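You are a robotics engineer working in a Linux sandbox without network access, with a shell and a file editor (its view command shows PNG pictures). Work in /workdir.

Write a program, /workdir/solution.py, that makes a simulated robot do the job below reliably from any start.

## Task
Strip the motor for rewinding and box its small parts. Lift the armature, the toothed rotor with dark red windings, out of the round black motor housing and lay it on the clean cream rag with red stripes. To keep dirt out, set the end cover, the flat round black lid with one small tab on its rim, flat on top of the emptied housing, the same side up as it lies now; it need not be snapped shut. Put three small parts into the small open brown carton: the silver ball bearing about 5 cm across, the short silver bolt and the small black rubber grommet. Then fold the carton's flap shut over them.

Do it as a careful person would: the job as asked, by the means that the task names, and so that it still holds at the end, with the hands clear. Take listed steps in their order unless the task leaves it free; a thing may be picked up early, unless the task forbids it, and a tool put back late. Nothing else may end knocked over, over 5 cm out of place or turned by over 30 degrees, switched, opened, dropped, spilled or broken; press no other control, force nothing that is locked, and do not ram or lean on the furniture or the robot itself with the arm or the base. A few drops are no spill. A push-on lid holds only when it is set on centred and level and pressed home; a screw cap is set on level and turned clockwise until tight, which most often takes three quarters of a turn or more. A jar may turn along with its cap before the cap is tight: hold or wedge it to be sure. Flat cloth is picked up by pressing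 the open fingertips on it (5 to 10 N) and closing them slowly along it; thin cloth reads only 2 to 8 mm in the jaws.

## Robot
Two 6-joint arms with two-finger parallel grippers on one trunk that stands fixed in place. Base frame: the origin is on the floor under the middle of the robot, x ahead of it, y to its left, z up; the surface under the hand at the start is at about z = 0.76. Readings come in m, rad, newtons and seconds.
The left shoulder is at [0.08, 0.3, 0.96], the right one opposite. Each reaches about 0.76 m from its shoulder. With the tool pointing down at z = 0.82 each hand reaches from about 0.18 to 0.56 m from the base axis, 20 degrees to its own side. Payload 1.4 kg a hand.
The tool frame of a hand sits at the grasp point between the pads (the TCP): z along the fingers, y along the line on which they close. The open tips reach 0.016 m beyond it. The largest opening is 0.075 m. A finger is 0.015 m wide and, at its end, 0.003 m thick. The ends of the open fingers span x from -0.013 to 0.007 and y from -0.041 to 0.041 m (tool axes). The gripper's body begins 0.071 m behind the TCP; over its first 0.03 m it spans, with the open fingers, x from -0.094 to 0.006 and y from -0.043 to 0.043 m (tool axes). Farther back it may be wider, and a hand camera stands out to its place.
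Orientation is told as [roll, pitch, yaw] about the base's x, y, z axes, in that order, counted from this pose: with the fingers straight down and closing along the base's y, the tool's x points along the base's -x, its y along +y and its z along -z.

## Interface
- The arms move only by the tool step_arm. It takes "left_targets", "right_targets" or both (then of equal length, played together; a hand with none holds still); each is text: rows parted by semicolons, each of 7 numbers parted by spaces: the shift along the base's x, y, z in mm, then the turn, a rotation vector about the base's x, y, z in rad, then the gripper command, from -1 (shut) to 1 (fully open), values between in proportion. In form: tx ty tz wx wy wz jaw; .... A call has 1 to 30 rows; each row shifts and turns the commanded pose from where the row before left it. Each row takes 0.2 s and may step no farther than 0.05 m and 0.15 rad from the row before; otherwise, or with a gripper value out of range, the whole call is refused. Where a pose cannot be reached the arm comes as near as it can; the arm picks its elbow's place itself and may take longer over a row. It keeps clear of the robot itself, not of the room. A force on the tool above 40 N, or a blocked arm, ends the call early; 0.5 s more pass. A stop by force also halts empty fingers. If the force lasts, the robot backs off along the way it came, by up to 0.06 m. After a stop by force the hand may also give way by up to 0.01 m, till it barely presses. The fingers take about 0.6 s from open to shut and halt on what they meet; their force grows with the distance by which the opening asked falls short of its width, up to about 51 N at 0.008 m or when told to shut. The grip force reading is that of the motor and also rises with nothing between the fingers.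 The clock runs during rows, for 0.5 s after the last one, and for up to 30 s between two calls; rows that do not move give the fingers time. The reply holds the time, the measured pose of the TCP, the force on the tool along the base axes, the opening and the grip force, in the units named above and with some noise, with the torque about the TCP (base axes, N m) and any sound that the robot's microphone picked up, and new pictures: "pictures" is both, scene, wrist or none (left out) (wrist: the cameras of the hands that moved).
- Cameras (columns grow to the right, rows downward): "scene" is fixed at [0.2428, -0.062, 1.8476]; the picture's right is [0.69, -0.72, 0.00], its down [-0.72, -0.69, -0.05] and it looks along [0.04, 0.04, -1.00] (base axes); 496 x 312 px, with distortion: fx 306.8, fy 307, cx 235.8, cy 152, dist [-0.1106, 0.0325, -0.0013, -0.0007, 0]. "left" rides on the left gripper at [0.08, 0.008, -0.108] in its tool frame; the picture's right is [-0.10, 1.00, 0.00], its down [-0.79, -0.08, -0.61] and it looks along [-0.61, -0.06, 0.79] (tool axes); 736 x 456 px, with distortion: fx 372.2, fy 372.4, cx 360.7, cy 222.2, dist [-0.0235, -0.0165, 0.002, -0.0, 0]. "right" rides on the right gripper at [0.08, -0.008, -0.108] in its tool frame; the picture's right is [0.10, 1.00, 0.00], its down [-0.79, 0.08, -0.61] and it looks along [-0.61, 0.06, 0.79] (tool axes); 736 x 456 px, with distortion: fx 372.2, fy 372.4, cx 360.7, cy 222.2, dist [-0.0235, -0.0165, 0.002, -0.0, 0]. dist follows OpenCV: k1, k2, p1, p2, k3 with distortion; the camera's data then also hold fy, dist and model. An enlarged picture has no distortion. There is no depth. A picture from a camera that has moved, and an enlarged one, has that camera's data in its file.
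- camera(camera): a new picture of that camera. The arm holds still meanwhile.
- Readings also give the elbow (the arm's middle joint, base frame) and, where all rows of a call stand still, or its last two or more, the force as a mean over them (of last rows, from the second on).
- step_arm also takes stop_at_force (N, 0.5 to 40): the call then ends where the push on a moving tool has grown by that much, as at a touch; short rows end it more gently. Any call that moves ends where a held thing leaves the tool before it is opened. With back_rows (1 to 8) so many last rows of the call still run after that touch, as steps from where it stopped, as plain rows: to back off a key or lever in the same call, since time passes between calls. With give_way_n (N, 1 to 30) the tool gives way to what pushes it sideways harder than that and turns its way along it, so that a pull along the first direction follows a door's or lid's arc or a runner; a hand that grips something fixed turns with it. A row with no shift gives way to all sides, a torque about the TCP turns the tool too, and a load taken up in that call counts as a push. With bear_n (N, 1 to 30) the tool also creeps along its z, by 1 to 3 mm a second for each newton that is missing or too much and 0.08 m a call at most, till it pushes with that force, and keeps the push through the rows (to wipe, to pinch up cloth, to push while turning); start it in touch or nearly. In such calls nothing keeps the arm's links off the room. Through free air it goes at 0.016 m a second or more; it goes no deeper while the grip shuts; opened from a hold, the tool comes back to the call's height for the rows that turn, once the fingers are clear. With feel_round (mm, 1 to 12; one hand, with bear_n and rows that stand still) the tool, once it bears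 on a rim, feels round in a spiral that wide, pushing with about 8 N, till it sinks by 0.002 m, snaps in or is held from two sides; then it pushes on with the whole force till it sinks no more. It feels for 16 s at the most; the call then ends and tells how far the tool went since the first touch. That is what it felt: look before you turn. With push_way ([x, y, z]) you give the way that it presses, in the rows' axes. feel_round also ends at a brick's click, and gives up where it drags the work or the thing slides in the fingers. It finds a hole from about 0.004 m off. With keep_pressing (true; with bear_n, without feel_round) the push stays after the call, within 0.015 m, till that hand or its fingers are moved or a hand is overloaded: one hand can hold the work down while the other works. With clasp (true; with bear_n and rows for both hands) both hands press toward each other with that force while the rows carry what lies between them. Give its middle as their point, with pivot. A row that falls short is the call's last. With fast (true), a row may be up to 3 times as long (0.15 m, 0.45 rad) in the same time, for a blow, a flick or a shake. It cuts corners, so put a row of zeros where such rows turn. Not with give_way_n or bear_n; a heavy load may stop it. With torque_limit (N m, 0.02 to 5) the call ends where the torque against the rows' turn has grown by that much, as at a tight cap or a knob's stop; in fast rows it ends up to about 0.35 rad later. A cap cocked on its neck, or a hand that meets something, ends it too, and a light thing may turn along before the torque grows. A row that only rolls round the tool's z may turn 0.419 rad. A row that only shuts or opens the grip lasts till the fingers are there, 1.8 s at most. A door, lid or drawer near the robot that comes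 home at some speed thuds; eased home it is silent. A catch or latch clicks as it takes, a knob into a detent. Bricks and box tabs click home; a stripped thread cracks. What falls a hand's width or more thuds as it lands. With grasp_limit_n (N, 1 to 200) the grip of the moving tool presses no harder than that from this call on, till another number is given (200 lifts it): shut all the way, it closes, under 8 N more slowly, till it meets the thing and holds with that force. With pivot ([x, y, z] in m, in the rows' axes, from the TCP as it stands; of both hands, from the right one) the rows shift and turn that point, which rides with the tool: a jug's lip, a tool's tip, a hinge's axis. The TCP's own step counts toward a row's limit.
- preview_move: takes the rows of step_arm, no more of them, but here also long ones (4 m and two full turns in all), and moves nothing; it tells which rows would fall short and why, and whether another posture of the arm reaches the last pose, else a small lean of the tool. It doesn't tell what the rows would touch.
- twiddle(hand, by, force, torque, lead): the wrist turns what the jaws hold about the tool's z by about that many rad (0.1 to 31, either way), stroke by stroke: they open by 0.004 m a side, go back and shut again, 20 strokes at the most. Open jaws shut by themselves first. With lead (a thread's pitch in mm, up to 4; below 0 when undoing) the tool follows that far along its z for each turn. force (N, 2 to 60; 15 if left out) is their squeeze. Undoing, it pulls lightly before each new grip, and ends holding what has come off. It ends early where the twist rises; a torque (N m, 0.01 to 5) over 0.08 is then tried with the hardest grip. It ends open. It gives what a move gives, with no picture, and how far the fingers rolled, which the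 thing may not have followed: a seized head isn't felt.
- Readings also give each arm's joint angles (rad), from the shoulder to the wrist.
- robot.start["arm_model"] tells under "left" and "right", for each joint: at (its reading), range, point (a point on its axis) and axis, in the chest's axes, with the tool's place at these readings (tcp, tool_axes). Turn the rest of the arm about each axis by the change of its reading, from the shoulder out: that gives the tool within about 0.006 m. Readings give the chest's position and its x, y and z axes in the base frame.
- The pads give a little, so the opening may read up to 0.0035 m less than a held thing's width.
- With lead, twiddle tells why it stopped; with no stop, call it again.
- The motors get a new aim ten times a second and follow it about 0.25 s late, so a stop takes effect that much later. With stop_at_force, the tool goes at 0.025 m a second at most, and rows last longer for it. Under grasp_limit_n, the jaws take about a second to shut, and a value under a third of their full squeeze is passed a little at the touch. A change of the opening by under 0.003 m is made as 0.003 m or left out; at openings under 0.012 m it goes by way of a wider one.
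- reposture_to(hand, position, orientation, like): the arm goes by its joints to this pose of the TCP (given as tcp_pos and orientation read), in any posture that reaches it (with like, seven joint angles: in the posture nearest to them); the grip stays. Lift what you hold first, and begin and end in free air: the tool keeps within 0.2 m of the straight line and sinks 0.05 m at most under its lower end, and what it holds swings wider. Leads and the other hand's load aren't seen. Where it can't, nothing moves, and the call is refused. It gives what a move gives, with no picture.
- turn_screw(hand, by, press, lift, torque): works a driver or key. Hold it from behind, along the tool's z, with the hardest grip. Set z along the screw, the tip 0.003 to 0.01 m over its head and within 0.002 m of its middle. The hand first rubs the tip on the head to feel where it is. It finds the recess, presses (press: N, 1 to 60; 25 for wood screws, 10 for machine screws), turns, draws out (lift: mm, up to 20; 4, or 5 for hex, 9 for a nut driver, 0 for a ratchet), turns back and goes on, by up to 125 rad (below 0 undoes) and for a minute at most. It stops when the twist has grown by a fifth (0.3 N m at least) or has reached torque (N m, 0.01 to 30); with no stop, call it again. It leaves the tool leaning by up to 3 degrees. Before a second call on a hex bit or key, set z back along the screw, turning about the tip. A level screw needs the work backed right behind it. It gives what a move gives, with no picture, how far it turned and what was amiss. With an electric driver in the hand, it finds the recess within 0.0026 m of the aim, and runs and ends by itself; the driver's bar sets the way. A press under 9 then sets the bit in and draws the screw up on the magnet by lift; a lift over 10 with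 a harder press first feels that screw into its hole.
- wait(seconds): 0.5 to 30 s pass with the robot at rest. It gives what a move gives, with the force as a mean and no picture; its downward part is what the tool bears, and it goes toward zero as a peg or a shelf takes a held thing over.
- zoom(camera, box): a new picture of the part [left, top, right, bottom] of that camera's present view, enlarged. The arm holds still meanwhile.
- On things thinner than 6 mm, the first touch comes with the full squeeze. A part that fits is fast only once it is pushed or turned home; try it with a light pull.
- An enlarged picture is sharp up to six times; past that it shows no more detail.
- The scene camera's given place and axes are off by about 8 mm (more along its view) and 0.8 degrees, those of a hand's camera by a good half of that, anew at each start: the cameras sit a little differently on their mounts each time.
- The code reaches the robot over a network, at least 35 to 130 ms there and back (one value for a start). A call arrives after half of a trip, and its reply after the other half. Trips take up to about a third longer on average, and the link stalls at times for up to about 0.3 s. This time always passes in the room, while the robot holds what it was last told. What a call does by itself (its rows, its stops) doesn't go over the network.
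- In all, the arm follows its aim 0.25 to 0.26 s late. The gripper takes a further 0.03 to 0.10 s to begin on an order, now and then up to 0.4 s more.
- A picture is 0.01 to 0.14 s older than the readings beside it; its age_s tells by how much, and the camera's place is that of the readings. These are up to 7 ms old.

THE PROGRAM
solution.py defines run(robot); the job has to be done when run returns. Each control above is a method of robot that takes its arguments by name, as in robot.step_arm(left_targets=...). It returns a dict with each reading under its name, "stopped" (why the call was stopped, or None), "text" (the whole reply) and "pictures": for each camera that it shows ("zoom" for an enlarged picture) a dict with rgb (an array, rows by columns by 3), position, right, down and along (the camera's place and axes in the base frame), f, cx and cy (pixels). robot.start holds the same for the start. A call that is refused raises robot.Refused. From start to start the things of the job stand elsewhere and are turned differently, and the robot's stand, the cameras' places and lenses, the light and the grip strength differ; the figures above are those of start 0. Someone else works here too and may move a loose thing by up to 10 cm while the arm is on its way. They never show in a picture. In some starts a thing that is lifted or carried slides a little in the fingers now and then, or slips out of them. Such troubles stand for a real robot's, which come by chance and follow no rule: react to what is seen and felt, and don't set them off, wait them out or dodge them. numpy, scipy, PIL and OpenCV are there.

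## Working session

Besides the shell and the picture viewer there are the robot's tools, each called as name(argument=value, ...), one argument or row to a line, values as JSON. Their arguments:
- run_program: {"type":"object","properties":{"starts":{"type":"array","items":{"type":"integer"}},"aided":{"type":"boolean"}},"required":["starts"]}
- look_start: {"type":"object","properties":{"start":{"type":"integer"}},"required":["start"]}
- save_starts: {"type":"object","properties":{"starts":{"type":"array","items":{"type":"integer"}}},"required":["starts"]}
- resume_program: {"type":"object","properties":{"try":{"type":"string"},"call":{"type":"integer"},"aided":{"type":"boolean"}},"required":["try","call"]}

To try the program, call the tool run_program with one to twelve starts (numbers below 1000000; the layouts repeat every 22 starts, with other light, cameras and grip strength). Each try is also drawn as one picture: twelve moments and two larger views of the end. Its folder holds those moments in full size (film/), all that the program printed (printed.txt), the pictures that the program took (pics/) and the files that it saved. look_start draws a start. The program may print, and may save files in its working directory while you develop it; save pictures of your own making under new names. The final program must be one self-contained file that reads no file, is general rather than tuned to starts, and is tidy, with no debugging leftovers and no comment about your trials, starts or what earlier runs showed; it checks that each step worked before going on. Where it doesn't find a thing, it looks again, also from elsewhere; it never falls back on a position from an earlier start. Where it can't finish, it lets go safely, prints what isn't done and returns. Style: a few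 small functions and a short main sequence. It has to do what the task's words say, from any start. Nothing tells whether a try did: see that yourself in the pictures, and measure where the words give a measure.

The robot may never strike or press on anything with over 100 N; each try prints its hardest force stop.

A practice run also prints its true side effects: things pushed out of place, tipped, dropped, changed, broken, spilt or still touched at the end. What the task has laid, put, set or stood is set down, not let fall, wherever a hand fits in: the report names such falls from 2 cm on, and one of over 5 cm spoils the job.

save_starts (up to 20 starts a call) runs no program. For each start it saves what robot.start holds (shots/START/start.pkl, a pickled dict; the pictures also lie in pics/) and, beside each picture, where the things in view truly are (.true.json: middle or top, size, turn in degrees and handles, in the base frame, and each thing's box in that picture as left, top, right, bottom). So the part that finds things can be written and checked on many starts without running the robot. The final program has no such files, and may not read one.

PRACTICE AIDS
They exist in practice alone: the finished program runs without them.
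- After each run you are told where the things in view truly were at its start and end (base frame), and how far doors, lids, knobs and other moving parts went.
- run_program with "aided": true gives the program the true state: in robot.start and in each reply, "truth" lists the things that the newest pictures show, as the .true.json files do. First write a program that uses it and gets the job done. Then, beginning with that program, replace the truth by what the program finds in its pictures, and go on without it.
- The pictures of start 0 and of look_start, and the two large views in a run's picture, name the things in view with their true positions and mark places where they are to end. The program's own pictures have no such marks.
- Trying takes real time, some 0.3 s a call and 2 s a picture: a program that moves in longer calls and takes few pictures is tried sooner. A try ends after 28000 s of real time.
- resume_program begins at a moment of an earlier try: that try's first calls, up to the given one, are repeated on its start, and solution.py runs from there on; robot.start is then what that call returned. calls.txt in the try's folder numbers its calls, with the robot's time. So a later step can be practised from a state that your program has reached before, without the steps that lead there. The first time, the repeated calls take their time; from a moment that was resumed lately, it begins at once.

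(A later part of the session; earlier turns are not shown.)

```bash
cd /workdir && cat src/c_arms.py src/e_planning.py
```

```text
# ---------------------------------------------------------------- arms

FULL_OPENING, CRUISE = 0.075, 0.945
FRICTION = np.array([0.003, 0.011, 0.005, 0.004, 0.003, 0.0035])
DEAD_BAND = 0.0012


def polar_pose(side, swivel, radius, z, yaw=0.0, tilt=0.0):
    """A pose by its bearing from the shoulder; angles are mirrored for the right arm."""
    swivel, yaw = swivel * SIDES[side], yaw * SIDES[side]
    return at_height(frame(attitude(swivel + yaw, tilt), arm_base(side) + radius * heading(swivel)), z)


def aloft(side, pose):
    """A pose above this one, from which the arm can swing over everything."""
    return in_reach(side, at_height(pose, max(pose[2, 3], CRUISE)))


def steps_for(a, b, step, angle):
    """Shares of the way from a to b, eased at both ends."""
    count = max(np.linalg.norm(b[:3, 3] - a[:3, 3]) / step, np.linalg.norm(turn_between(a, b)) / angle, 1e-3)
    shares = np.linspace(0, 1, int(np.ceil(1.25 * count)) + 1)[1:]
    return shares - 0.25 * np.sin(2 * np.pi * shares) / (2 * np.pi)


def swing_path(side, start, goal, shares):
    """A move by the joints, but no lower than the straight way."""
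    a, b = joints_for(side, start), joints_for(side, goal)
    poses = [tool_pose(side, a + share * (b - a)) for share in shares]
    return [at_height(pose, max(pose[2, 3], start[2, 3] + share * (goal[2, 3] - start[2, 3])))
            for pose, share in zip(poses, shares)]


class Arm:
    """One arm, moved by its true (calibrated) pose."""

    def __init__(self, robot, side, calibration):
        self.robot, self.side, self.calibration = robot, side, calibration
        self.reply, self.width, self.load = robot.start, FULL_OPENING, None
        self.take_stock()

    def take_stock(self):
        self.aim, self.goal = self.read(), self.pose()
        self.trim, self.way = np.zeros(6), np.zeros(6)

    def reading(self, name):
        return self.reply[f"{self.side}_{name}"]

    def read(self):
        rotation = Rotation.from_euler("xyz", self.reading("orientation")).as_matrix() @ attitude(0)
        return frame(rotation, self.reading("tcp_pos"))

    def pose(self):
        return self.calibration.tool(self.side, self.read())

    def aim_for(self, joints):
        """What to command for true joint angles: ahead by the friction, the way each joint is going."""
        read = joints - self.calibration.joint_error(self.side, joints)
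        read = joints - self.calibration.joint_error(self.side, read)
        return tool_pose(self.side, read + self.trim + self.way * FRICTION)

    def rows(self, aims, longest=0.049, widest=0.149):
        rows, jaw = [], np.clip(2 * self.width / FULL_OPENING - 1, -1, 1)
        for a, b in zip([self.aim, *aims], aims):
            shift, rotation = b[:3, 3] - a[:3, 3], turn_between(a, b)
            count = int(max(np.linalg.norm(shift) / longest, np.linalg.norm(rotation) / widest)) + 1
            rows += [" ".join(f"{number:.5f}" for number in [*shift * 1000 / count, *rotation / count, jaw])] * count
        return rows

    def play(self, aims, **options):
        rows, self.aim = self.rows(aims), aims[-1]
        for first in range(0, len(rows), 30):
            self.reply = self.robot.step_arm(**{f"{self.side}_targets": ";".join(rows[first:first + 30])}, **options)
            if self.reply["stopped"] or "out of reach" in self.reply["text"]:
                self.take_stock()
                raise Trouble(f"the {self.side} arm stopped: {self.reply['stopped'] or 'out of reach'}")

    def can_follow(self, poses):
        """Ask the robot whether the arm gets there, and on along these poses, clear of the robot's body."""
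        path = swing_path(self.side, self.goal, poses[0], [0.25, 0.5, 0.75]) + poses
        rows = self.rows([self.aim_for(joints_for(self.side, pose, 0)) for pose in path], 1, 2)
        return "fall short" not in self.robot.preview_move(**{f"{self.side}_targets": ";".join(rows)})["text"]

    def follow(self, poses):
        joints, aims = joints_for(self.side, self.pose()), []
        for pose in poses:
            wanted = joints_for(self.side, pose, 0)
            moves = np.abs(wanted - joints) > DEAD_BAND
            self.way, joints = np.where(moves, np.sign(wanted - joints), self.way), np.where(moves, wanted, joints)
            aims.append(self.aim_for(wanted))
        self.goal = in_reach(self.side, poses[-1], 0)
        self.play(aims)

    def line(self, goal, step=0.015):
        self.follow([between(self.goal, goal, share) for share in steps_for(self.goal, goal, step, 5 * step)])

    def swing(self, goal):
        self.follow(swing_path(self.side, self.goal, goal, steps_for(self.goal, goal, 0.035, 0.12)))

    def learn(self):
        """Take the present miss, in free air, into the trim; a small overshoot needs none."""
        error = joints_for(self.side, self.goal) - joints_for(self.side, self.pose())
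        short = 0.75 * error * (np.abs(error) > DEAD_BAND)
        beyond = error - np.clip(error, -0.005, 0.005)
        self.trim = np.clip(self.trim + np.where(error * self.way >= 0, short, beyond), -0.1, 0.1)

    def miss(self):
        return apart(self.pose(), self.goal)

    def settle(self, tolerance=0.002):
        for _ in range(4):
            if self.miss() > tolerance:
                self.learn()
                self.follow([self.goal])

    def ease(self, goal, short=0.015):
        """Come to rest just short of the goal, learn the miss there, and creep the rest."""
        distance = np.linalg.norm(goal[:3, 3] - self.goal[:3, 3])
        if distance > short + 0.004:
            self.line(between(goal, self.goal, short / distance), 0.012)
            self.settle()
        self.learn()
        self.line(goal, 0.004)

    def press_down(self):
        """Sink until something holds the hand up, and then stop pressing."""
        for _ in range(6):
            before = self.pose()[2, 3]
            self.line(shifted(self.goal, -0.005 * UP), 0.003)
            if self.pose()[2, 3] > max(self.goal[2, 3] + 0.005, before - 0.002):
                self.trim = np.zeros(6)
                return self.follow([self.pose()])
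        raise Trouble(f"the {self.side} hand met nothing beneath it")

    def touch_down(self, goal):
        self.ease(goal)
        self.press_down()

    def jaws(self, width, **options):
        self.width = width
        self.play([self.aim] * 3, **options)
        return self.reading("opening")

    def let_go(self, width):
        self.load = None
        self.jaws(width)
        self.trim = np.zeros(6)

    def look(self):
        """A picture of the hand's camera, less what the fingers and their load hide."""
        self.play([self.aim], pictures="wrist")
        view = View(self.reply["pictures"][self.side])
        view.side, view.read = self.side, self.read()
        self.calibration.place(view)
        hiding = [finger_points(self.reading("opening"), side) for side in (-1, 1)]
        for points in hiding + ([self.load.points] if self.load else []):
            outline = cv2.convexHull(view.project(apply(self.pose(), points)).astype(np.int32))
            cv2.fillConvexPoly(view.free, outline, 0)
        view.free = cv2.erode(view.free, np.ones((9, 9)))
        view.wood = wood_colour(view)
        return view

    def withdraw(self):
        """Back out along the fingers, then rise."""
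        if self.goal[2, 3] < CRUISE - 0.01:
            self.line(back(self.goal, 0.07))
            self.line(aloft(self.side, self.goal))

    def park(self):
        """Wait out of the scene camera's way."""
        pose = polar_pose(self.side, 1.4, 0.3, 0.98, tilt=0.15)
        for _ in range(3):
            if apart(self.goal, pose) > 0.01:
                with suppress(Trouble):
                    self.withdraw()
                with suppress(Trouble):
                    self.swing(pose if self.goal[2, 3] > CRUISE - 0.04 else aloft(self.side, self.goal))


def survey(robot, calibration, middle=BENCH_MIDDLE, half=BENCH_HALF, magnify=4):
    """Enlarged scene pictures that cover a stretch of the table."""
    whole = calibration.whole
    whole.pose = calibration.scene(whole.given)
    size = np.array(whole.free.shape[::-1])
    pixels = np.concatenate([whole.project(grid(middle, half, z, 0.01)).reshape(-1, 2) for z in (TABLE, TABLE + 0.1)])
    pixels = pixels[((pixels > 0) & (pixels < size)).all(1)]
    if not len(pixels):
        return Mosaic([whole], calibration.wood)
    tile, low, high = size // magnify, pixels.min(0), pixels.max(0)
    counts = np.ceil((high - low - tile) / (0.85 * tile)).clip(0).astype(int) + 1
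    lefts, tops = (np.linspace(low[i], high[i] - tile[i], counts[i]) if counts[i] > 1
                   else [(low[i] + high[i] - tile[i]) / 2] for i in (0, 1))
    views = []
    for corner in (np.clip([left, top], 0, size - tile).astype(int) for left in lefts for top in tops):
        if ((pixels > corner + 0.05 * tile) & (pixels < corner + 0.95 * tile)).all(1).any():
            view = View(robot.zoom(camera="scene", box=[*map(int, corner), *map(int, corner + tile)])["pictures"]["zoom"])
            view.pose = whole.pose
            views.append(view)
    return Mosaic(views or [whole], calibration.wood)


SIGHTINGS = [(0.3, 0.30, 0.0, 0.0), (0.0, 0.40, -1.2, 0.1), (-0.7, 0.38, -1.2, 0.1), (-0.8, 0.32, 0.2, 0.3),
             (-0.6, 0.50, 0.0, 0.4), (-0.3, 0.27, 0.0, 0.0), (-0.4, 0.36, 1.3, 0.2), (-0.2, 0.42, 0.9, 0.1),
             (-0.05, 0.30, -0.5, 0.35)]


def look_around(arm):
    """Pictures of the table from all round the arm's reach."""
    views, arm.width = [], FULL_OPENING
    for swivel, radius, yaw, tilt in SIGHTINGS:
        arm.swing(polar_pose(arm.side, swivel, radius, 0.95, yaw, tilt))
        views.append(arm.look())
    arm.park()
    return views


def calibrate(robot, arms, calibration):
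    """Let each hand camera see the table from several poses and match that to the scene camera's view."""
    for arm in arms:
        arm.park()
    mosaic, views, tips = survey(robot, calibration), [], {}
    calibration.wood = mosaic.wood = wood_colour(mosaic)
    for arm in arms:
        own = look_around(arm)
        bright, outline = hand_outline(own)
        tips[arm.side] = own[0], fingertip_rays(own[0], bright)
        for view in own:
            view.free = 1 - cv2.dilate(outline.astype(np.uint8), np.ones((5, 5)))
        views += own
    for step, reach, bare_only in ((0.002, 0.07, False), (0.001, 0.006, True)):
        chart = table_chart(mosaic, step, bare_only)
        matched = [view for view in views if match_table(view, mosaic, chart, reach)]
        if min(sum(view.side == side for view in matched) for side in SIDES) < 4:
            raise Trouble("the hand cameras' pictures could not be matched to the table")
        calibration.fit(calibration.whole.given, matched, tips)
        for view in mosaic.views:
            view.pose = mosaic.pose = calibration.scene(calibration.whole.given)
        for view in views:
            calibration.place(view)
    for arm in arms:
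        arm.goal = calibration.tool(arm.side, arm.aim)
    return mosaic, views

# ---------------------------------------------------------------- the things and how to hold them

def pinch(rotation, place, opening, height):
    """Tool pose with the pads round this place and the fingertips' lowest corner at this height over it."""
    corners = [[x, y * opening / 2, 0.016] for x in (-0.004, 0.007) for y in (-1, 1)]
    pose = frame(rotation, place - 0.011 * rotation[:, 2])
    return shifted(pose, UP * (place[2] + height - apply(pose, corners)[:, 2].min()))


def round_grasps(height, tilts=(0, 0.2, 0.4, 0.55, 0.65)):
    """Across a round thing from any side, with the fingertips at this height."""
    return lambda thing, opening: [(tilt ** 2, pinch(attitude(yaw, tilt), thing.place, opening, height))
                                   for yaw, tilt in product(turns(20), tilts)]


def cover_grasps(thing, opening):
    """By the tab, with the fingers' straight edges or their fins toward the cover."""
    ways = [(0, tilt, max(0.063, 0.056 + 0.02 * np.tan(tilt))) for tilt in (0, 0.2, 0.35, 0.5, 0.6)]
    ways += [(np.pi, tilt, max(0.064, 0.073 - 0.02 * tilt)) for tilt in (0.3, 0.45, 0.6)]
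    return [(tilt ** 2, pinch(attitude(thing.yaw + flip, tilt), thing.place + radius * heading(thing.yaw), opening, 0.004))
            for flip, tilt, radius in ways]


def bolt_grasps(thing, opening):
    """Best across the head and the top of the shank; taken askew, the bolt turns into line with the pads."""
    head = thing.place - 0.002 * heading(thing.yaw)
    return [(2 * tilt ** 2 + min(2 * abs(np.sin(skew)), 1), pinch(attitude(thing.yaw + skew, tilt), head, opening, 0.001))
            for skew, tilt in product(turns(15), (-0.2, 0, 0.2, 0.35, 0.5, 0.65))]


def hollow(solid, inside):
    return solid[~inside(*abs(solid.T[:2])) | (solid[:, 2] == 0)]


CARTON_BODY = hollow(lattice((-55, 55), (-42.5, 42.5), (0, 115)), lambda u, v: (u < 0.054) & (v < 0.041))
OPEN_FLAP = apply(frame(turn([OPEN_FOLD, 0, 0]), [0, 0.0425, CARTON_HEIGHT]), lattice((-50, 50), (0, 49), (0, 0)))

Kind = namedtuple("Kind", "find least shape grasps opening held force", defaults=[None] * 4)
KINDS = {
    "carton": Kind(find_carton, 0.4, np.concatenate([CARTON_BODY, OPEN_FLAP])),
    "rag": Kind(find_rag, 0.35, column(1, 0, 0)),
    "armature": Kind(find_armature, 0.3, np.concatenate([column(40, 0, 45), column(14, 45, 70)]),
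                     round_grasps(0.045, (0, 0.2, 0.3)), 0.05, (0.022, 0.034), 200),
    "cover": Kind(find_cover, 0.5, np.concatenate([column(47, 0, 29), lattice((47, 72), (-10, 10), (0, 16))]),
                  cover_grasps, 0.036, (0.015, 0.024), 200),
    "housing": Kind(find_housing, 0.55, hollow(column(48, 0, 46), lambda u, v: np.hypot(u, v) < 0.043)),
    "bearing": Kind(find_bearing, 0.68, column(26, 0, 15), round_grasps(0.003), 0.068, (0.044, 0.056), 200),
    "grommet": Kind(find_grommet, 0.6, column(13, 0, 22), round_grasps(0.009), 0.044, (0.012, 0.034), 20),
    "bolt": Kind(find_bolt, 0.5, lattice((-10, 10), (-5, 5), (0, 10)), bolt_grasps, 0.03, (0.004, 0.022), 200),
}


def pose_of(thing):
    return frame(turn(UP * thing.yaw), thing.place)


def points_of(name, thing):
    return apply(pose_of(thing), KINDS[name].shape)


# ---------------------------------------------------------------- planning

Way = namedtuple("Way", "cost side poses detail", defaults=[None])
NO_WAY = Way(np.inf, None, [])


def strain(side, poses):
    """Grows as the joints come near their limits, the arm near the trunk, or the elbow near to straight."""
    joints = np.array([joints_for(side, pose) for pose in poses])
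    inward = np.max(-SIDES[side] * joints[:, 0])
    margins = np.append(np.minimum(joints - JOINT_LOW, JOINT_HIGH - joints).min(0), 1.32 - inward)
    stretch = 2 * max(1.05 - joints[:, 2].min(), 0) ** 2
    return np.inf if margins.min() < 0.02 else np.sum(np.clip(1 - margins / 0.3, 0, 1) ** 2) + stretch


def clearance(room, points):
    return min(room.query(points, distance_upper_bound=0.03)[0].min(), 0.03)


def crowding(room, points, poses):
    """Grows as the hand comes near to things; more than a brush is ruled out."""
    gaps = np.array([room.query(apply(pose, points), distance_upper_bound=0.022)[0] for pose in poses])
    return np.inf if (gaps < 0.0045).sum() > 5 else np.sum(np.clip((0.022 - gaps.min(1)) / 0.015, 0, None) ** 3)


def hidden(room, grasp):
    """Whether something stands between the hand's camera and what the fingers are about to take."""
    return clearance(room, apply(grasp, np.linspace([0.08, 0, -0.143], [0, 0, 0.011], 30))) < 0.006


def lead_in(side, pose):
    """From aloft down to a pose, the last of it along the fingers."""
    hover = in_reach(side, back(pose, 0.07))
    top = aloft(side, hover)
    return [top, between(top, hover, 0.5), hover, in_reach(side, back(pose, 0.045)), in_reach(side, back(pose, 0.02))]


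def carry_path(grasp, start, target, spin, rise, slant, shares):
    """Poses that lift a held thing, take it level to the target while spinning it, and lower it."""
    held, lifted = frame(position=-start) @ grasp, start - slant * rise * grasp[:3, 2]
    top = max(start[2] + rise, target[2] + 0.02)
    level = [at_height(frame(turn(UP * share * spin), lifted + share * (target - lifted)), top) @ held for share in shares]
    return [grasp, *level, frame(turn(UP * spin), target) @ held]


def rise_over(room, name, thing, target):
    """The least lift that takes a thing over all that lies on its way."""
    points = points_of(name, thing)[::5]
    way = [np.append((target - thing.place)[:2], 0) * share for share in np.linspace(0, 1, 12)]
    return next((rise for rise in np.arange(0.025, 0.16, 0.005)
                 if min(clearance(room, points + shift + UP * rise) for shift in way) > 0.02), 0.16)


MOUTH = np.array([0.052, 0.0395])


def way_into(carton, rotation, hand, load):
    """Poses that lower hand and load into the carton, in the middle of its mouth, as deep as there is room."""
    own = turn(-UP * carton.yaw) @ rotation
    points, lowest = np.concatenate([hand, load]) @ own.T, (load @ own.T)[:, 2].min()
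    poses, fall = [], np.inf
    for depth in np.arange(0.01, 0.095, 0.003):
        z = CARTON_HEIGHT - depth - lowest
        inside = points[points[:, 2] + z < CARTON_HEIGHT + 0.003, :2]
        low, high = inside.min(0), inside.max(0)
        if (MOUTH - (high - low) / 2).min() < 0.006:
            break
        poses.append(frame(rotation, apply(pose_of(carton), [*-(low + high) / 2, z])))
        fall = CARTON_HEIGHT - depth
    return fall, [shifted(pose, UP * 0.035) for pose in poses[:1]] + poses


def ways_into(carton, hand, load):
    ways = product(turns(90), (0, -0.15, 0.15), (0, 0.1, 0.2, 0.3, 0.4, 0.5), (0, -0.15, 0.15))
    for flip, skew, tilt, bank in ways:
        fall, poses = way_into(carton, attitude(carton.yaw + flip + skew, tilt, bank), hand, load)
        if poses:
            yield Way(20 * max(fall, 0.035) + 0.5 * (abs(skew) + abs(bank)), "right", poses[:1] + poses[:0:-5][::-1])


def flap_path(carton, rotation, along, angles):
    """The shut fingertips go in under the flap, deep enough to pass its edge, and then round its hinge."""
    hinge, slope = np.array([along, 0.0425, CARTON_HEIGHT]), np.arccos(-rotation[2, 2])
    spots = [[0, 0.034, 0.008 - (0.029 + 0.021 * np.cos(slope)) / np.sin(slope)]]
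    spots += [0.036 * np.array([0, np.cos(angle), np.sin(angle)]) for angle in angles]
    return [frame(rotation, apply(pose_of(carton), hinge + spot) - 0.016 * rotation[:, 2]) for spot in spots]


def ways_round_flap(carton):
    bearings = turns(22.5, 202.5, np.radians(11.25))
    for side, bearing, slope, roll in product(SIDES, bearings, (0.55, 0.7, 0.85, 1.0), turns(30)):
        rotation = attitude(carton.yaw - np.pi / 2 + bearing, slope) @ turn(UP * roll)
        along = -0.03 * np.sin(bearing) ** 3
        poses = flap_path(carton, rotation, along, np.radians([0, 45, 90, 135, 172]))
        yield Way(0.3 * abs(bearing) + 2 * (1 - slope) ** 2, side, poses, along)
```

```bash
cd /workdir && cat src/f_job.py
```

```text
# ---------------------------------------------------------------- the bench

Load = namedtuple("Load", "name points refuge")  # refuge: a tool pose at which it can be set down
PARTS = ("bearing", "bolt", "grommet")


class Bench:
    """The arms, and what is known of the things on the table."""

    def __init__(self, robot):
        self.robot, self.calibration = robot, Calibration(robot.start["pictures"]["scene"])
        self.arms = {side: Arm(robot, side, self.calibration) for side in SIDES}
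        self.things, self.unseen, self.boxed = {}, set(KINDS), set()
        self.bars, self.let_downs, self.tried = {name: kind.least for name, kind in KINDS.items()}, [], []
        self.front, self.clutter, self.fold = 0.0, None, None

    def ready(self):
        return self.clutter is not None

    def get_ready(self):
        mosaic, views = calibrate(self.robot, list(self.arms.values()), self.calibration)
        self.front, clutter = front_edge(mosaic), find_clutter(mosaic, views)
        for name in KINDS:
            if not self.locate(name, [mosaic]):
                self.locate(name, views)
        for name, thing in self.things.items():
            distance = cKDTree(points_of(name, thing)[:, :2]).query(clutter[:, :2])[0]
            clutter = clutter[distance > 0.012 + 0.3 * KINDS[name].shape[:, 2].max()]
        self.clutter = clutter[clutter[:, 0] > self.front + 0.02]

    def plausible(self, name, found):
        """On the table, and not a piece of the motor mistaken; each let-down at that place raises the bar."""
        others = ["cover"] if name == "housing" else ["armature", "cover", "housing"] if name in PARTS else []
        if any(gap(found.place, self.things[other].place) < 0.03 for other in others if other in self.things):
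            return False
        let_downs = sum(other == name and gap(found.place, place) < 0.015 for other, place in self.let_downs)
        return found.place[0] > self.front + 0.004 and found.score >= self.bars[name] + 0.04 * let_downs

    def let_down(self, name, why):
        self.let_downs.append((name, self.things[name].place))
        raise Trouble(why)

    def search(self, name, sources, middle, half):
        """Of several pictures, two have to agree."""
        seen = [found for source in sources for found in KINDS[name].find(source, middle, half)
                if self.plausible(name, found)]
        return best(found for found in seen
                    if sum(gap(found.place, other.place) < 0.01 for other in seen) >= min(len(sources), 2))

    def locate(self, name, sources):
        """Look for a thing where it was, and then all over."""
        found = NOTHING
        if name in self.things:
            found = self.search(name, sources, self.things[name].place, 0.01 + 0.4 * KINDS[name].shape[:, 0].max())
        if not found.score:
            found = self.search(name, sources, WORK_MIDDLE, WORK_HALF)
        if not found.score:
            self.unseen.add(name)
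            return False
        self.things[name] = found
        self.unseen.discard(name)
        return True

    def look_over(self):
        for arm in self.arms.values():
            arm.park()
        mosaic = survey(self.robot, self.calibration, WORK_MIDDLE, WORK_HALF)
        for name in KINDS:
            if name == "carton" and self.fold is not None:
                self.check_flap(mosaic)
            elif name in self.boxed:
                self.check_boxed(name, mosaic)
            elif not (name == "housing" and self.covered()):
                self.locate(name, [mosaic])

    def check_boxed(self, name, source):
        """A part that is seen lying outside has not gone into the carton."""
        carton = self.things["carton"]
        found = self.search(name, [source], carton.place, 0.2)
        u, v, _ = apply(np.linalg.inv(pose_of(carton)), found.place)
        self.things.pop(name, None)
        if found.score > KINDS[name].least + 0.05 and box(u, v, 0.11, 0.085) > 0.005:
            self.things[name] = found

    def to_box(self):
        """The parts that are still outside, those in sight first."""
        outside = [name for name in PARTS if name in self.things or name not in self.boxed]
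        return sorted(outside, key=lambda name: name in self.unseen)

    def check_flap(self, source):
        carton = self.things["carton"]
        fits = [(best(carton_fits(source, carton.place, 0.03, turns(5, 55, carton.yaw), fold)), fold)
                for fold in np.radians([12, 50, 90, 125, 150, 180])]
        found, self.fold = max(fits, key=lambda fit: fit[0].score)
        if found.score >= KINDS["carton"].least:
            self.things["carton"] = found
        else:
            self.fold = OPEN_FOLD
            self.locate("carton", [source])

    def covered(self):
        return "cover" in self.things and self.things["cover"].place[2] > TABLE + 0.02

    def need(self, name):
        """What the scene camera does not show is looked for with the hands' cameras."""
        views = []
        for arm in self.arms.values():
            if name in self.unseen:
                views += look_around(arm)
                self.locate(name, views)
        if name in self.unseen:
            self.bars[name] = max(self.bars[name] - 0.05, 0.7 * KINDS[name].least)
            raise Trouble(f"the {name} is not in sight")
        return self.things[name]

    def room(self, *without):
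        return cKDTree(np.concatenate(
            [self.clutter] + [points_of(name, thing) for name, thing in self.things.items() if name not in without]))

    def choose(self, ways, hindrance):
        """The cheapest way that the arm can go; one that has been tried counts as dearer."""
        ways = list(ways)
        queue = [(way.cost + strain(way.side, way.poses), index, False) for index, way in enumerate(ways)]
        heapq.heapify(queue)
        while queue and queue[0][0] < np.inf:
            cost, index, complete = heapq.heappop(queue)
            way = ways[index]
            if not complete:
                tries = sum(apart(way.poses[0], pose) < 0.02 for pose in self.tried)
                heapq.heappush(queue, (cost + hindrance(way) + 0.3 * tries, index, True))
            elif self.arms[way.side].can_follow(lead_in(way.side, way.poses[0])[:3] + way.poses):
                return way._replace(cost=cost)
        return NO_WAY

    def hindrance(self, name):
        """For ways that begin and end with the fingers round this thing."""
        room, hand = self.room(name), hand_points(KINDS[name].opening)

        def cost(way):
            leaving = lead_in(way.side, way.poses[-1]) if len(way.poses) > 1 else []
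            poses = lead_in(way.side, way.poses[0]) + way.poses + leaving
            return crowding(room, hand, poses) + 5 * hidden(room, way.poses[0])
        return cost

    def free_spot(self, name):
        """A bare place that both arms reach, well in from the table's edge."""
        spots = grid([self.front + 0.17, 0.04], [0.1, 0.12], TABLE, 0.01).reshape(-1, 3)
        free = np.minimum(self.room(name).query(spots + UP * 0.02)[0], 0.8 * (spots[:, 0] - self.front)).clip(0, 0.12)
        far = sum(np.clip(np.linalg.norm((spots - arm_base(side))[:, :2], axis=1) - 0.4, 0, None) for side in SIDES)
        return spots[np.argmax(free - 0.3 * far)]


# ---------------------------------------------------------------- handling

def grasps_of(name, thing):
    return KINDS[name].grasps(thing, KINDS[name].opening)


def track(name, view, thing):
    """The thing close to where it was. The cover's tab may be hidden; the bearing's size also tells its height."""
    if name == "cover":
        return best(found for radius in (33.8, 34.8, 35.8)
                    for found in cover_tops(view, thing.place, 0.014, turns(1.5, 24, thing.yaw), radius))
    if name == "bearing":
        return best(found for z in TABLE + np.arange(-0.002, 0.007, 0.002)
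                    for found in find_bearing(view, np.append(thing.place[:2], z), 0.022))
    return best(KINDS[name].find(view, thing.place, 0.018))


def sight(bench, arm, name, grasp):
    """Look at a thing with the hand's camera, and return the grasp for where it is now."""
    seen = track(name, arm.look(), bench.things[name])
    if seen.score < 0.8 * KINDS[name].least:
        bench.let_down(name, f"the {name} is not where it was")
    bench.things[name] = seen
    near = min((pose for _, pose in grasps_of(name, seen)), key=lambda pose: apart(pose, grasp))
    if apart(near, grasp) > 0.03:
        raise Trouble(f"the {name} has been turned")
    return near


def lookout(arm, name, thing, grasp, distance):
    """The hand turned as for the grasp, with the thing's top in sight just clear of the fingers."""
    top = thing.place + UP * KINDS[name].shape[:, 2].max()
    return in_reach(arm.side, frame(grasp[:3, :3], top + grasp[:3, :3] @ [0.45 * distance - 0.03, 0, -distance]))


def close_in(bench, arm, name, grasp):
    """Look from afar and then from close by, until the looks agree."""
    afar = lookout(arm, name, bench.things[name], grasp, 0.095)
    arm.swing(aloft(arm.side, afar))
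    arm.line(afar)
    grasp = sight(bench, arm, name, grasp)
    if name != "cover":
        arm.line(in_reach(arm.side, back(grasp, 0.06)))
    for _ in range(3):
        arm.line(lookout(arm, name, bench.things[name], grasp, 0.045) if name == "cover" else back(grasp, 0.035))
        before, grasp = grasp, sight(bench, arm, name, grasp)
        if apart(before, grasp) < 0.004:
            break
    return grasp


def pick_up(bench, name, way):
    arm, kind = bench.arms[way.side], KINDS[name]
    arm.width = kind.opening
    bench.tried.append(way.poses[0])
    grasp = close_in(bench, arm, name, way.poses[0])
    if name == "cover":
        arm.line(in_reach(arm.side, back(grasp, 0.06)))
    arm.ease(grasp)
    if name == "bolt":
        arm.press_down()
    blocked = arm.pose()[2, 3] > grasp[2, 3] + 0.008
    if blocked or not kind.held[0] < arm.jaws(0, grasp_limit_n=kind.force) < kind.held[1]:
        arm.let_go(kind.opening)
        bench.let_down(name, f"the fingers missed the {name}")
    bench.boxed.discard(name)
    arm.load = Load(name, apply(np.linalg.inv(grasp), points_of(name, bench.things[name])), grasp)
    return grasp


def holds(arm):
    return arm.reading("opening") > 0.0025


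def check_hold(arm):
    if not holds(arm):
        raise Trouble(f"the {arm.load.name} has slipped out")


def plan_carry(bench, name, target):
    """A way to take a thing level to the target, and how to get its path from the grasp as it turns out."""
    thing = bench.things[name]
    rise, slant = rise_over(bench.room(name), name, thing, target), 0 if name == "armature" else 0.6

    def path(grasp, spin, shares=np.linspace(0, 1, 5)):
        # A small correction goes by the scene camera alone, which sees both of its ends alike.
        start = thing if gap(thing.place, target) < 0.03 else bench.things[name]
        return carry_path(grasp, start.place, target, spin, rise, slant, shares)
    ways = (Way(bias + 0.1 * abs(spin), side, path(grasp, spin), spin)
            for side, (bias, grasp) in product(SIDES, grasps_of(name, thing)) if strain(side, [grasp]) < np.inf
            for spin in turns(30, 270, np.radians(15)))
    return bench.choose(ways, bench.hindrance(name)), path


def carry(bench, name, target):
    """Take a thing level to the target and set it down there."""
    bench.need(name)
    way, path = plan_carry(bench, name, target)
    if way is NO_WAY:
        raise Trouble(f"there is no way to carry the {name}")
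    arm, grasp = bench.arms[way.side], pick_up(bench, name, way)
    _, lifted, *level, down = path(grasp, way.detail, [0, *steps_for(way.poses[1], way.poses[-2], 0.02, 0.1)])
    arm.line(between(grasp, lifted, 0.3), 0.005)
    arm.learn()
    arm.line(lifted, 0.008)
    if name == "armature":
        arm.load = arm.load._replace(refuge=down)
    arm.settle(0.004)
    arm.follow(level)
    arm.settle()
    check_hold(arm)
    arm.touch_down(down)
    arm.let_go(KINDS[name].opening)
    bench.things[name] = bench.things[name]._replace(place=target, yaw=bench.things[name].yaw + way.detail)


def mark_boxed(bench, name):
    bench.boxed.add(name)
    bench.things.pop(name, None)


def check_carton(arm, carton):
    """The carton has to fit the hand camera's picture where it was, and no better close by."""
    view, yaws = arm.look(), turns(5, 20, carton.yaw)
    here, close_by = (best(carton_fits(view, carton.place, half, yaws, OPEN_FOLD)) for half in (0.016, 0.04))
    if here.score < max(0.3, close_by.score - 0.07):
        raise Trouble("the carton is not where it was")


def drop_in(bench, arm):
    """Lower the load into the carton and let go of it there."""
    name, carton, release = arm.load.name, bench.things["carton"], arm.reading("opening") + 0.006
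    way = bench.choose(ways_into(carton, hand_points(release), arm.load.points[::3]), lambda way: 0)
    if way is NO_WAY:
        raise Trouble("there is no way into the carton")
    above, *inside = way.poses
    arm.swing(aloft(arm.side, shifted(above, 0.045 * above[:3, 0])))
    check_carton(arm, carton)
    arm.line(shifted(above, 0.01 * UP))
    arm.settle()
    for pose in [above, *inside]:
        check_hold(arm)
        arm.learn()
        arm.line(pose, 0.008)
        if arm.miss() > 0.011:
            raise Trouble("the way into the carton is blocked")
    arm.let_go(release)
    mark_boxed(bench, name)
    for pose in [*inside[-2::-1], above]:
        arm.line(pose)


def recover(bench):
    """Free the hands: what they still hold is set down, and what fell over the carton's mouth lies in it."""
    for arm in bench.arms.values():
        if not arm.load:
            continue
        name, refuge = arm.load.name, arm.load.refuge
        with suppress(Trouble):
            arm.jaws(0)
        if holds(arm):
            here, there = aloft(arm.side, arm.goal), aloft(arm.side, refuge)
            for move, pose in [(arm.line, here), (arm.swing, there), (arm.touch_down, refuge)]:
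                with suppress(Trouble):
                    move(pose)
        elif name in PARTS and gap(arm.pose()[:3, 3], bench.things["carton"].place) < 0.08:
            mark_boxed(bench, name)
        with suppress(Trouble):
            arm.let_go(arm.reading("opening") + 0.012)


# ---------------------------------------------------------------- the job

def armature_on_rag(bench):
    offset = apply(np.linalg.inv(pose_of(bench.need("rag"))), bench.need("armature").place)
    return abs(offset[:2]).max() < 0.045


def lay_armature(bench):
    carry(bench, "armature", bench.need("rag").place)


def cover_on_housing(bench):
    return gap(bench.need("cover").place, bench.need("housing").place) < 0.005 and bench.covered()


def set_cover(bench):
    carry(bench, "cover", bench.need("housing").place + UP * HOUSING_HEIGHT)


def parts_boxed(bench):
    return not bench.to_box()


def box_part(bench):
    """The right hand boxes the next part; one that lies too far for it is first brought nearer."""
    name, arm = bench.to_box()[0], bench.arms["right"]
    bench.need("carton")
    ways = (Way(bias, "right", [grasp]) for bias, grasp in grasps_of(name, bench.need(name)))
    way, spot = bench.choose(ways, bench.hindrance(name)), bench.free_spot(name)
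    awkward = way.cost > 0.4 and gap(spot, bench.things[name].place) > 0.06
    if way is NO_WAY or awkward and plan_carry(bench, name, spot)[0].cost + 0.3 < way.cost:
        return carry(bench, name, spot)
    pick_up(bench, name, way)
    arm.withdraw()
    check_hold(arm)
    drop_in(bench, arm)


def flap_shut(bench):
    return bench.fold is not None and bench.fold > 3


def shut_flap(bench):
    carton, hand = bench.need("carton"), hand_points(0)
    room, body = bench.room(), cKDTree(apply(pose_of(carton), CARTON_BODY))
    way = bench.choose(ways_round_flap(carton), lambda way: (
        crowding(room, hand, lead_in(way.side, way.poses[0]) + way.poses[:1]) + crowding(body, hand, way.poses[1:])))
    if way is NO_WAY:
        raise Trouble("there is no way under the flap")
    bench.tried.append(way.poses[0])
    arm, rotation = bench.arms[way.side], way.poses[0][:3, :3]
    angles = np.radians([*range(-24, 126, 6), *range(126, 156, 2), 180])
    under, *round_hinge, shut = flap_path(carton, rotation, way.detail, angles)
    shut = shifted(shut, UP * (TABLE + CARTON_HEIGHT - apply(shut, hand[hand[:, 2] > 0.01])[:, 2].min()))
    arm.width, bench.fold = 0, OPEN_FOLD
    top, _, hover, *_ = lead_in(arm.side, under)
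    arm.swing(top)
    arm.line(hover)
    arm.settle()
    arm.line(under, 0.008)
    arm.line(round_hinge[0], 0.006)
    arm.learn()
    arm.follow(round_hinge)
    arm.learn()
    arm.line(shut, 0.001)
    arm.press_down()
    arm.line(shifted(shut, UP * 0.03))


JOB = [("find the things on the table", Bench.ready, Bench.get_ready, 3),
       ("lay the armature on the rag", armature_on_rag, lay_armature, 6),
       ("set the cover on the housing", cover_on_housing, set_cover, 6),
       ("put the bearing, the bolt and the grommet into the carton", parts_boxed, box_part, 16),
       ("fold the flap shut", flap_shut, shut_flap, 5)]


def accomplish(bench, done, act, attempts):
    """Act and look again until the step is seen to be done."""
    bench.tried = []
    for attempt in range(attempts + 1):
        try:
            if done(bench):
                return True
            if attempt < attempts:
                act(bench)
        except Trouble as trouble:
            print(f"Setback: {trouble}.")
            recover(bench)
        bench.look_over()
    return False


def run(robot):
    bench = Bench(robot)
    for index, (_, *step) in enumerate(JOB):
        if not accomplish(bench, *step):
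            print("Not done: " + "; ".join(task for task, *_ in JOB[index:]) + ".")
            return
    print("The job is done.")
```

```bash
cd /workdir && cat dev/log.py dev/rec.py dev/harness.py dev/sub.py; cat tmp/st3.py; ls tmp/al*.py; ls runs | tail -30
```

```text
# ---- development logging
import pickle, time, traceback
np.set_printoptions(precision=2, suppress=True, linewidth=200)
NAMES = dict(armature='motor armature', cover='motor end cover', housing='motor housing', bearing='old bearing', bolt='short bolt', grommet='rubber grommet', carton='small open carton', rag='clean cream rag', flap='carton flap')
TRUTH, RECORDS, G = {}, [], {}
_print = print
def say(*a):
    with open('log.txt', 'a') as f: _print('[%3d %4.0f]' % (G['spy'].n, G['spy'].clock), *a, file=f)
def print(*a): say('>>', *a); _print(*a)
class Spy:
    def __init__(s, r): s.r, s.n, s.clock, s.last = r, 0, 0, []
    def __getattr__(s, k):
        a = getattr(s.r, k)
        if k in ('start', 'Refused'): return a
        def f(**kw):
            s.n += 1; r = a(**kw); s.clock = r.get('clock', s.clock); s.last = s.last[-2:] + [r]
            for l in r['text'].split('\n'):
                if 'heard' in l or 'out of reach' in l or 'fall short' in l: say('   !', l[:150])
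            if r.get('stopped'): say('   ! STOP', r['stopped'])
            if r.get('pictures'):
                for t in r.get('truth', []):
                    for n, full in NAMES.items():
                        if t['name'] == full:
                            o = TRUTH.get(n); TRUTH[n] = t
                            key = lambda t: (np.array(t['centre']) * 1000).round().astype(int).tolist() + [t.get('yaw'), t.get('tilt'), t.get('now')]
                            if o and (np.linalg.norm(np.subtract(o['centre'], t['centre'])) > 0.0025 or abs(o.get('tilt', 0) - t.get('tilt', 0)) > 2 or abs(o.get('now', 0) - t.get('now', 0)) > 2):
                                say('   ~', n, key(o), '->', key(t))
                            elif o: TRUTH[n] = dict(t, centre=o['centre'], tilt=o.get('tilt', 0), now=o.get('now', 0), exact=t['centre'])
            return r
        return f
def peek():
    if 'truth' in G['spy'].r.start: G['spy'].camera(camera='scene')
def describe(source):
    vs = source.views if isinstance(source, Mosaic) else [source]
    return dict(wood=source.wood, views=[dict(sum=int(v.rgb.sum()), pose=v.pose, lens=v.lens, dist=v.dist, free=cv2.imencode('.png', v.free)[1]) for v in vs], mosaic=isinstance(source, Mosaic))
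def wrap_finder(name, find):
    def f(source, middle, half):
        F = sorted(find(source, middle, half), key=lambda x: -x.score)
        RECORDS.append(dict(name=name, n=G['spy'].n, source=describe(source), middle=middle, half=half, found=[tuple(x) for x in F], truth={k: dict(v) for k, v in TRUTH.items()}))
        scene = isinstance(source, Mosaic)
        if scene and name in G['bench'].boxed:
            if F and F[0].score > KINDS[name].least - 0.05: say('   boxed?', name, F[0])
        elif scene and (np.max(half) > 0.05 or not F or F[0].score < KINDS[name].least + 0.1):
            say('  ', 'scene' if scene else source.side, name, 'all' if np.max(half) > 0.05 else 'near', ['%.2f (%d,%d) %d' % (x.score, *(x.place - (middle if np.max(half) < 0.05 else 0))[:2] * 1000, np.degrees(x.yaw)) for x in F[:2]])
        return F
    return f
for _n in KINDS: KINDS[_n] = KINDS[_n]._replace(find=wrap_finder(_n, KINDS[_n].find))
def hook(owner, name, before=None, after=None):
    f = getattr(owner, name) if isinstance(owner, type) else globals()[name]
    def g(*a, **k):
        if before: before(*a, **k)
        r = f(*a, **k)
        if after: after(r, *a, **k)
        return r
    setattr(owner, name, g) if isinstance(owner, type) else globals().__setitem__(name, g)
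def err(arm): return 'miss %s %s' % (((arm.pose() - arm.goal)[:3, 3] * 1000).round(1), np.degrees(turn_between(arm.goal, arm.pose())).round(1))
def wayd(w):
    if w is NO_WAY: return 'NONE'
    z = w.poses[0][:3, 2]; return '%s cost %.2f slope %.2f detail %s joints %s' % (w.side, w.cost, np.arccos(-z[2]), w.detail and round(float(w.detail), 3), joints_for(w.side, w.poses[0]))
hook(Bench, '__init__', after=lambda r, b, robot: G.update(bench=b))
def _tracked(r, name, view, thing):
    RECORDS.append(dict(name='t_' + name, thing=tuple(thing), n=G['spy'].n, source=describe(view), middle=thing.place, half=0.018, found=[tuple(r)], truth={k: dict(v) for k, v in TRUTH.items()}))
    say('  ', view.side, name, '%.2f' % r.score, ((r.place - thing.place)[:2] * 1000).round().astype(int), int(np.degrees(r.yaw - thing.yaw)))
hook(None, 'track', after=_tracked)
def _cf(r, source, middle, half, yaws, fold):
    if not isinstance(source, Mosaic) and half in (0.016, 0.04): _tracked(best(r), 'carton', source, G['bench'].things['carton'])
hook(None, 'carton_fits', after=_cf)
hook(Arm, 'press_down', before=lambda arm: (peek(), G.update(g=arm.goal, e=err(arm), n0=G['spy'].n, f=arm.reading('force'))), after=lambda r, arm: say('touch', G['e'], 'steps', G['spy'].n - G['n0'] - 1, ((arm.pose() - G['g'])[:3, 3] * 1000).round(1), G['f'], G['spy'].last[-2][arm.side + '_force']))
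hook(Bench, 'locate', after=lambda r, b, name, sources: (len(sources) > 1 or not r) and say('   locate', name, len(sources), r and b.things[name]))
hook(Bench, 'choose', after=lambda r, *a, **k: say('way', wayd(r)))
hook(Bench, 'check_flap', after=lambda r, b, s: say('fold', np.degrees(b.fold), b.things['carton'].score))
hook(Arm, 'jaws', after=lambda r, arm, w, **k: (say('jaws', w, '->', r, arm.reading('grip_force'), err(arm)), k and peek()))
hook(Arm, 'let_go', before=lambda arm, w: arm.load and arm.load.name in PARTS and peek())
hook(None, 'pick_up', before=lambda b, n, w: say('PICK', n))
def _save(bench, done, act, attempts):
    index = [j[1] for j in JOB].index(done); say('== STEP', index, JOB[index][0])
    cal = bench.calibration
    st = dict(n=G['spy'].n, index=index, cal=dict(values=cal.values, wood=cal.wood, whole=cal.whole.__dict__), arms={s: {k: v for k, v in a.__dict__.items() if k not in ('robot', 'calibration', 'reply', 'load')} for s, a in bench.arms.items()},
              bench={k: v for k, v in bench.__dict__.items() if k not in ('robot', 'calibration', 'arms', 'things')}, things={k: tuple(v) for k, v in bench.things.items()}, truth=TRUTH)
    pickle.dump(st, open('ck_%d.pkl' % index, 'wb'))
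hook(None, 'accomplish', before=_save)
RESUME = FRESH = None
_run = run
def run(robot):
    G['spy'] = robot = Spy(robot); t0 = time.process_time()
    try:
        if RESUME is None: _run(robot)
        else:
            st = pickle.load(open('/workdir/runs/' + RESUME, 'rb')); robot.n = st['n']; TRUTH.update(st['truth'])
            cal = Calibration.__new__(Calibration); cal.__dict__.update(st['cal']); w = View.__new__(View); w.__dict__.update(cal.whole); cal.whole = w
            b = Bench.__new__(Bench); b.__dict__.update(st['bench'], robot=robot, calibration=cal, arms={}, things={k: Found(*v) for k, v in st['things'].items()})
            for s, d in st['arms'].items():
                a = b.arms[s] = Arm.__new__(Arm); a.__dict__.update(d, robot=robot, calibration=cal, reply=robot.start, load=None)
            G['bench'] = b
            b.__dict__.setdefault('bars', {n: k.least for n, k in KINDS.items()})
            if FRESH:
                for a in b.arms.values(): a.take_stock(); a.width = a.reading('opening')
                b.look_over()
            for _, *step in JOB[st['index']:]:
                if not accomplish(b, *step): print('Not done'); break
            else: print('The job is done.')
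    except Exception:
        print(traceback.format_exc())
    pickle.dump(RECORDS, open('records.pkl', 'wb'))
    print('cpu %.0f' % (time.process_time() - t0))
exec(open('/workdir/dev/off.py').read())
_IDX={}
def index(run):
    if run not in _IDX:
        p=f'/workdir/runs/{run}/index.pkl'
        try: _IDX[run]=pickle.load(open(p,'rb'))
        except FileNotFoundError:
            _IDX[run]={int(np.array(Image.open(f).convert('RGB')).sum()):f for f in glob.glob(f'/workdir/runs/{run}/pics/*.png')}
            pickle.dump(_IDX[run],open(p,'wb'))
    return _IDX[run]
def source_of(run,d):
    vs=[]
    for x in d['views']:
        v=View.__new__(View); v.file=index(run)[x['sum']]; v.rgb=np.array(Image.open(v.file).convert('RGB'))
        v.pose,v.lens,v.dist,v.free=x['pose'],x['lens'],x['dist'],cv2.imdecode(x['free'],0); v.wood=d['wood']; vs.append(v)
    return Mosaic(vs,d['wood']) if d['mosaic'] else vs[0]
def records(run,name=None,scene=None):
    R=pickle.load(open(f'/workdir/runs/{run}/records.pkl','rb'))
    return [dict(r,run=run) for r in R if (name is None or r['name']==name) and (scene is None or r['source']['mosaic']==scene)]
def src_of(r): return source_of(r['run'],r['source'])
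def patch(s,place,half=0.03,z=0.005,step=0.00025):
    c,w=s.sample(grid(place,half,TABLE+z,step)); return topview(np.clip(c/s.wood*190,0,255)*(0.4+0.6*(w>0))[...,None])
def tiles(ims,cols,p='/workdir/tmp/a.png'):
    ims=list(ims)
    while len(ims)%cols: ims.append(ims[0]*0)
    save(np.vstack([np.hstack(ims[i:i+cols]) for i in range(0,len(ims),cols)]),p)

# ---- harness: stand the bearing up and collect pictures
def true_bearing(b):
    t = [t for t in b.robot.camera(camera='scene').get('truth', []) if t['name'] == NAMES['bearing']]
    return t and t[0]
def stand_up(b, target, spin):
    thing = b.need('bearing'); ways = []
    for side, yaw in product(SIDES, turns(20)):
        g = pinch(attitude(yaw, 0.7), thing.place, 0.068, 0.003)
        for yaw2 in turns(20):
            c = thing.place + UP * 0.0075
            M = frame(turn(UP * (yaw2 - yaw)) @ turn(1.42 * np.array([-np.sin(yaw), np.cos(yaw), 0])), target + UP * 0.028) @ frame(position=-c)
            ways.append(Way(abs(np.sin(yaw2 - spin)), side, [g, M @ g]))
    way = b.choose(ways, b.hindrance('bearing'))
    if way is NO_WAY: raise Trouble('harness: no way')
    arm = b.arms[way.side]; g = pick_up(b, 'bearing', way); down = way.poses[1]
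    arm.withdraw(); arm.swing(aloft(arm.side, down)); arm.line(shifted(down, UP * 0.04)); arm.settle(); arm.touch_down(down); arm.let_go(0.056); arm.jaws(0.075)
    arm.line(shifted(arm.goal, UP * 0.06), 0.006); arm.park()
def collect(b):
    t = true_bearing(b); say('TRUE', t)
    m = survey(b.robot, b.calibration, WORK_MIDDLE, WORK_HALF)
    RECORDS.append(dict(name='edge', n=0, source=describe(m), truth=t, front=b.front))
    if not t or abs(t.get('tilt', 0) - 90) > 20: return False
    F = sorted(find_bearing_on_edge(m, WORK_MIDDLE, WORK_HALF), key=lambda f: -f.score); say('edge', F[:3])
    near = [f for f in F if gap(f.place, np.array(t['centre'])) < 0.04]
    if not near: return True
    f = near[0]
    for k, (tilt, flip) in enumerate(((0, 0), (0.4, 0), (0.2, np.pi))):
        g = pinch(attitude(f.yaw + flip, tilt), f.place, 0.036, 0.03)
        side = min(SIDES, key=lambda s: strain(s, [g])); arm = b.arms[side]
        if strain(side, [g]) > 2: continue
        arm.width = 0.036
        for d, pose in ((0, in_reach(side, frame(g[:3, :3], f.place + UP * 0.052 + g[:3, :3] @ [0.013, 0, -0.095]))), (1, back(g, 0.05))):
            if d == 0: arm.swing(aloft(side, pose))
            if crowding(b.room('bearing'), hand_points(0.036), [pose]) > 3: break
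            arm.line(pose); v = arm.look()
            RECORDS.append(dict(name='edge', n=1 + d, source=describe(v), truth=t, guess=tuple(f)))
        arm.park()
    return True
def HARNESS(b):
    rng = np.random.default_rng(int(1e6 * b.things['carton'].score))
    spots = grid([b.front + 0.16, -0.02], [0.08, 0.42], TABLE, 0.02).reshape(-1, 3)
    spots = spots[b.room('bearing').query(spots + UP * 0.03)[0] > 0.1]
    for _ in range(8):
        try:
            stand_up(b, spots[rng.integers(len(spots))], rng.uniform(0, 7))
            return True
        except Trouble as t:
            say('harness', t); recover(b); b.look_over()
def run(robot):
    G['spy'] = robot = Spy(robot)
    try:
        b = Bench(robot); b.get_ready(); _save(b, JOB[3][1], 0, 0)
        RECORDS.append(dict(name='first', source=describe(survey(robot, b.calibration, WORK_MIDDLE, WORK_HALF))))
        for _ in range(2):
            if not HARNESS(b) or collect(b): break
            b.look_over()
    except Exception:
        print(traceback.format_exc())
    pickle.dump(RECORDS, open('records.pkl', 'wb'))
def sub(p,*pairs):
    s=open(p).read()
    for a,b in pairs:
        assert s.count(a)==1,(p,a,s.count(a)); s=s.replace(a,b)
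    open(p,'w').write(s)
exec(open('/workdir/dev/rec.py').read())
S=[]
for run in ['039_start%d'%i for i in (23,29,32,35,38)]+['038_start4']:
    R=records_all=pickle.load(open(f'/workdir/runs/{run}/records.pkl','rb'))
    r=[r for r in R if r['name']=='edge' and r['n']==0][-1]
    first=[r for r in R if r['name']=='carton'][0]
    S.append((run,source_of(run,r['source']),source_of(run,first['source']),np.array(r['truth']['centre'])*[1,1,0]+UP*TABLE))
for run,p,n0 in (('036_start144',[0.29,-0.48],239),('036_start153',[0.43,0.38],204)):
    S.append((run,src_of([r for r in records(run,'bearing',True) if r['n']>=n0][0]),src_of(records(run,'carton')[0]),np.append(p,TABLE)))
if __name__=='__main__':
    ims=[];ims2=[]
    for run,s,first,p in S:
        ims.append(patch(s,p,0.06,0.026,0.0007))
        c,w=s.sample(grid(p,0.06,TABLE+0.026,0.001)); f=steel(c/s.wood)
        ims2.append(cv2.resize(topview(np.dstack([f*255]*3)),ims[-1].shape[:2]))
        print(run,p.round(3),[(round(float(f.score),2),f.place[:2].round(3),round(np.degrees(f.yaw))) for f in find_bearing_on_edge(s,p,0.03)])
    tiles(ims+ims2,8)
tmp/al.py
tmp/al2.py
tmp/al3.py
033_start130
033_start131
033_start134
033_start139
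034_start122
035_start122
036_start142
036_start143
036_start144
036_start145
036_start146
036_start147
036_start148
036_start149
036_start150
036_start151
036_start152
036_start153
037_start144
038_start1
038_start10
038_start13
038_start16
038_start4
038_start7
039_start23
039_start29
039_start32
039_start35
039_start38
```

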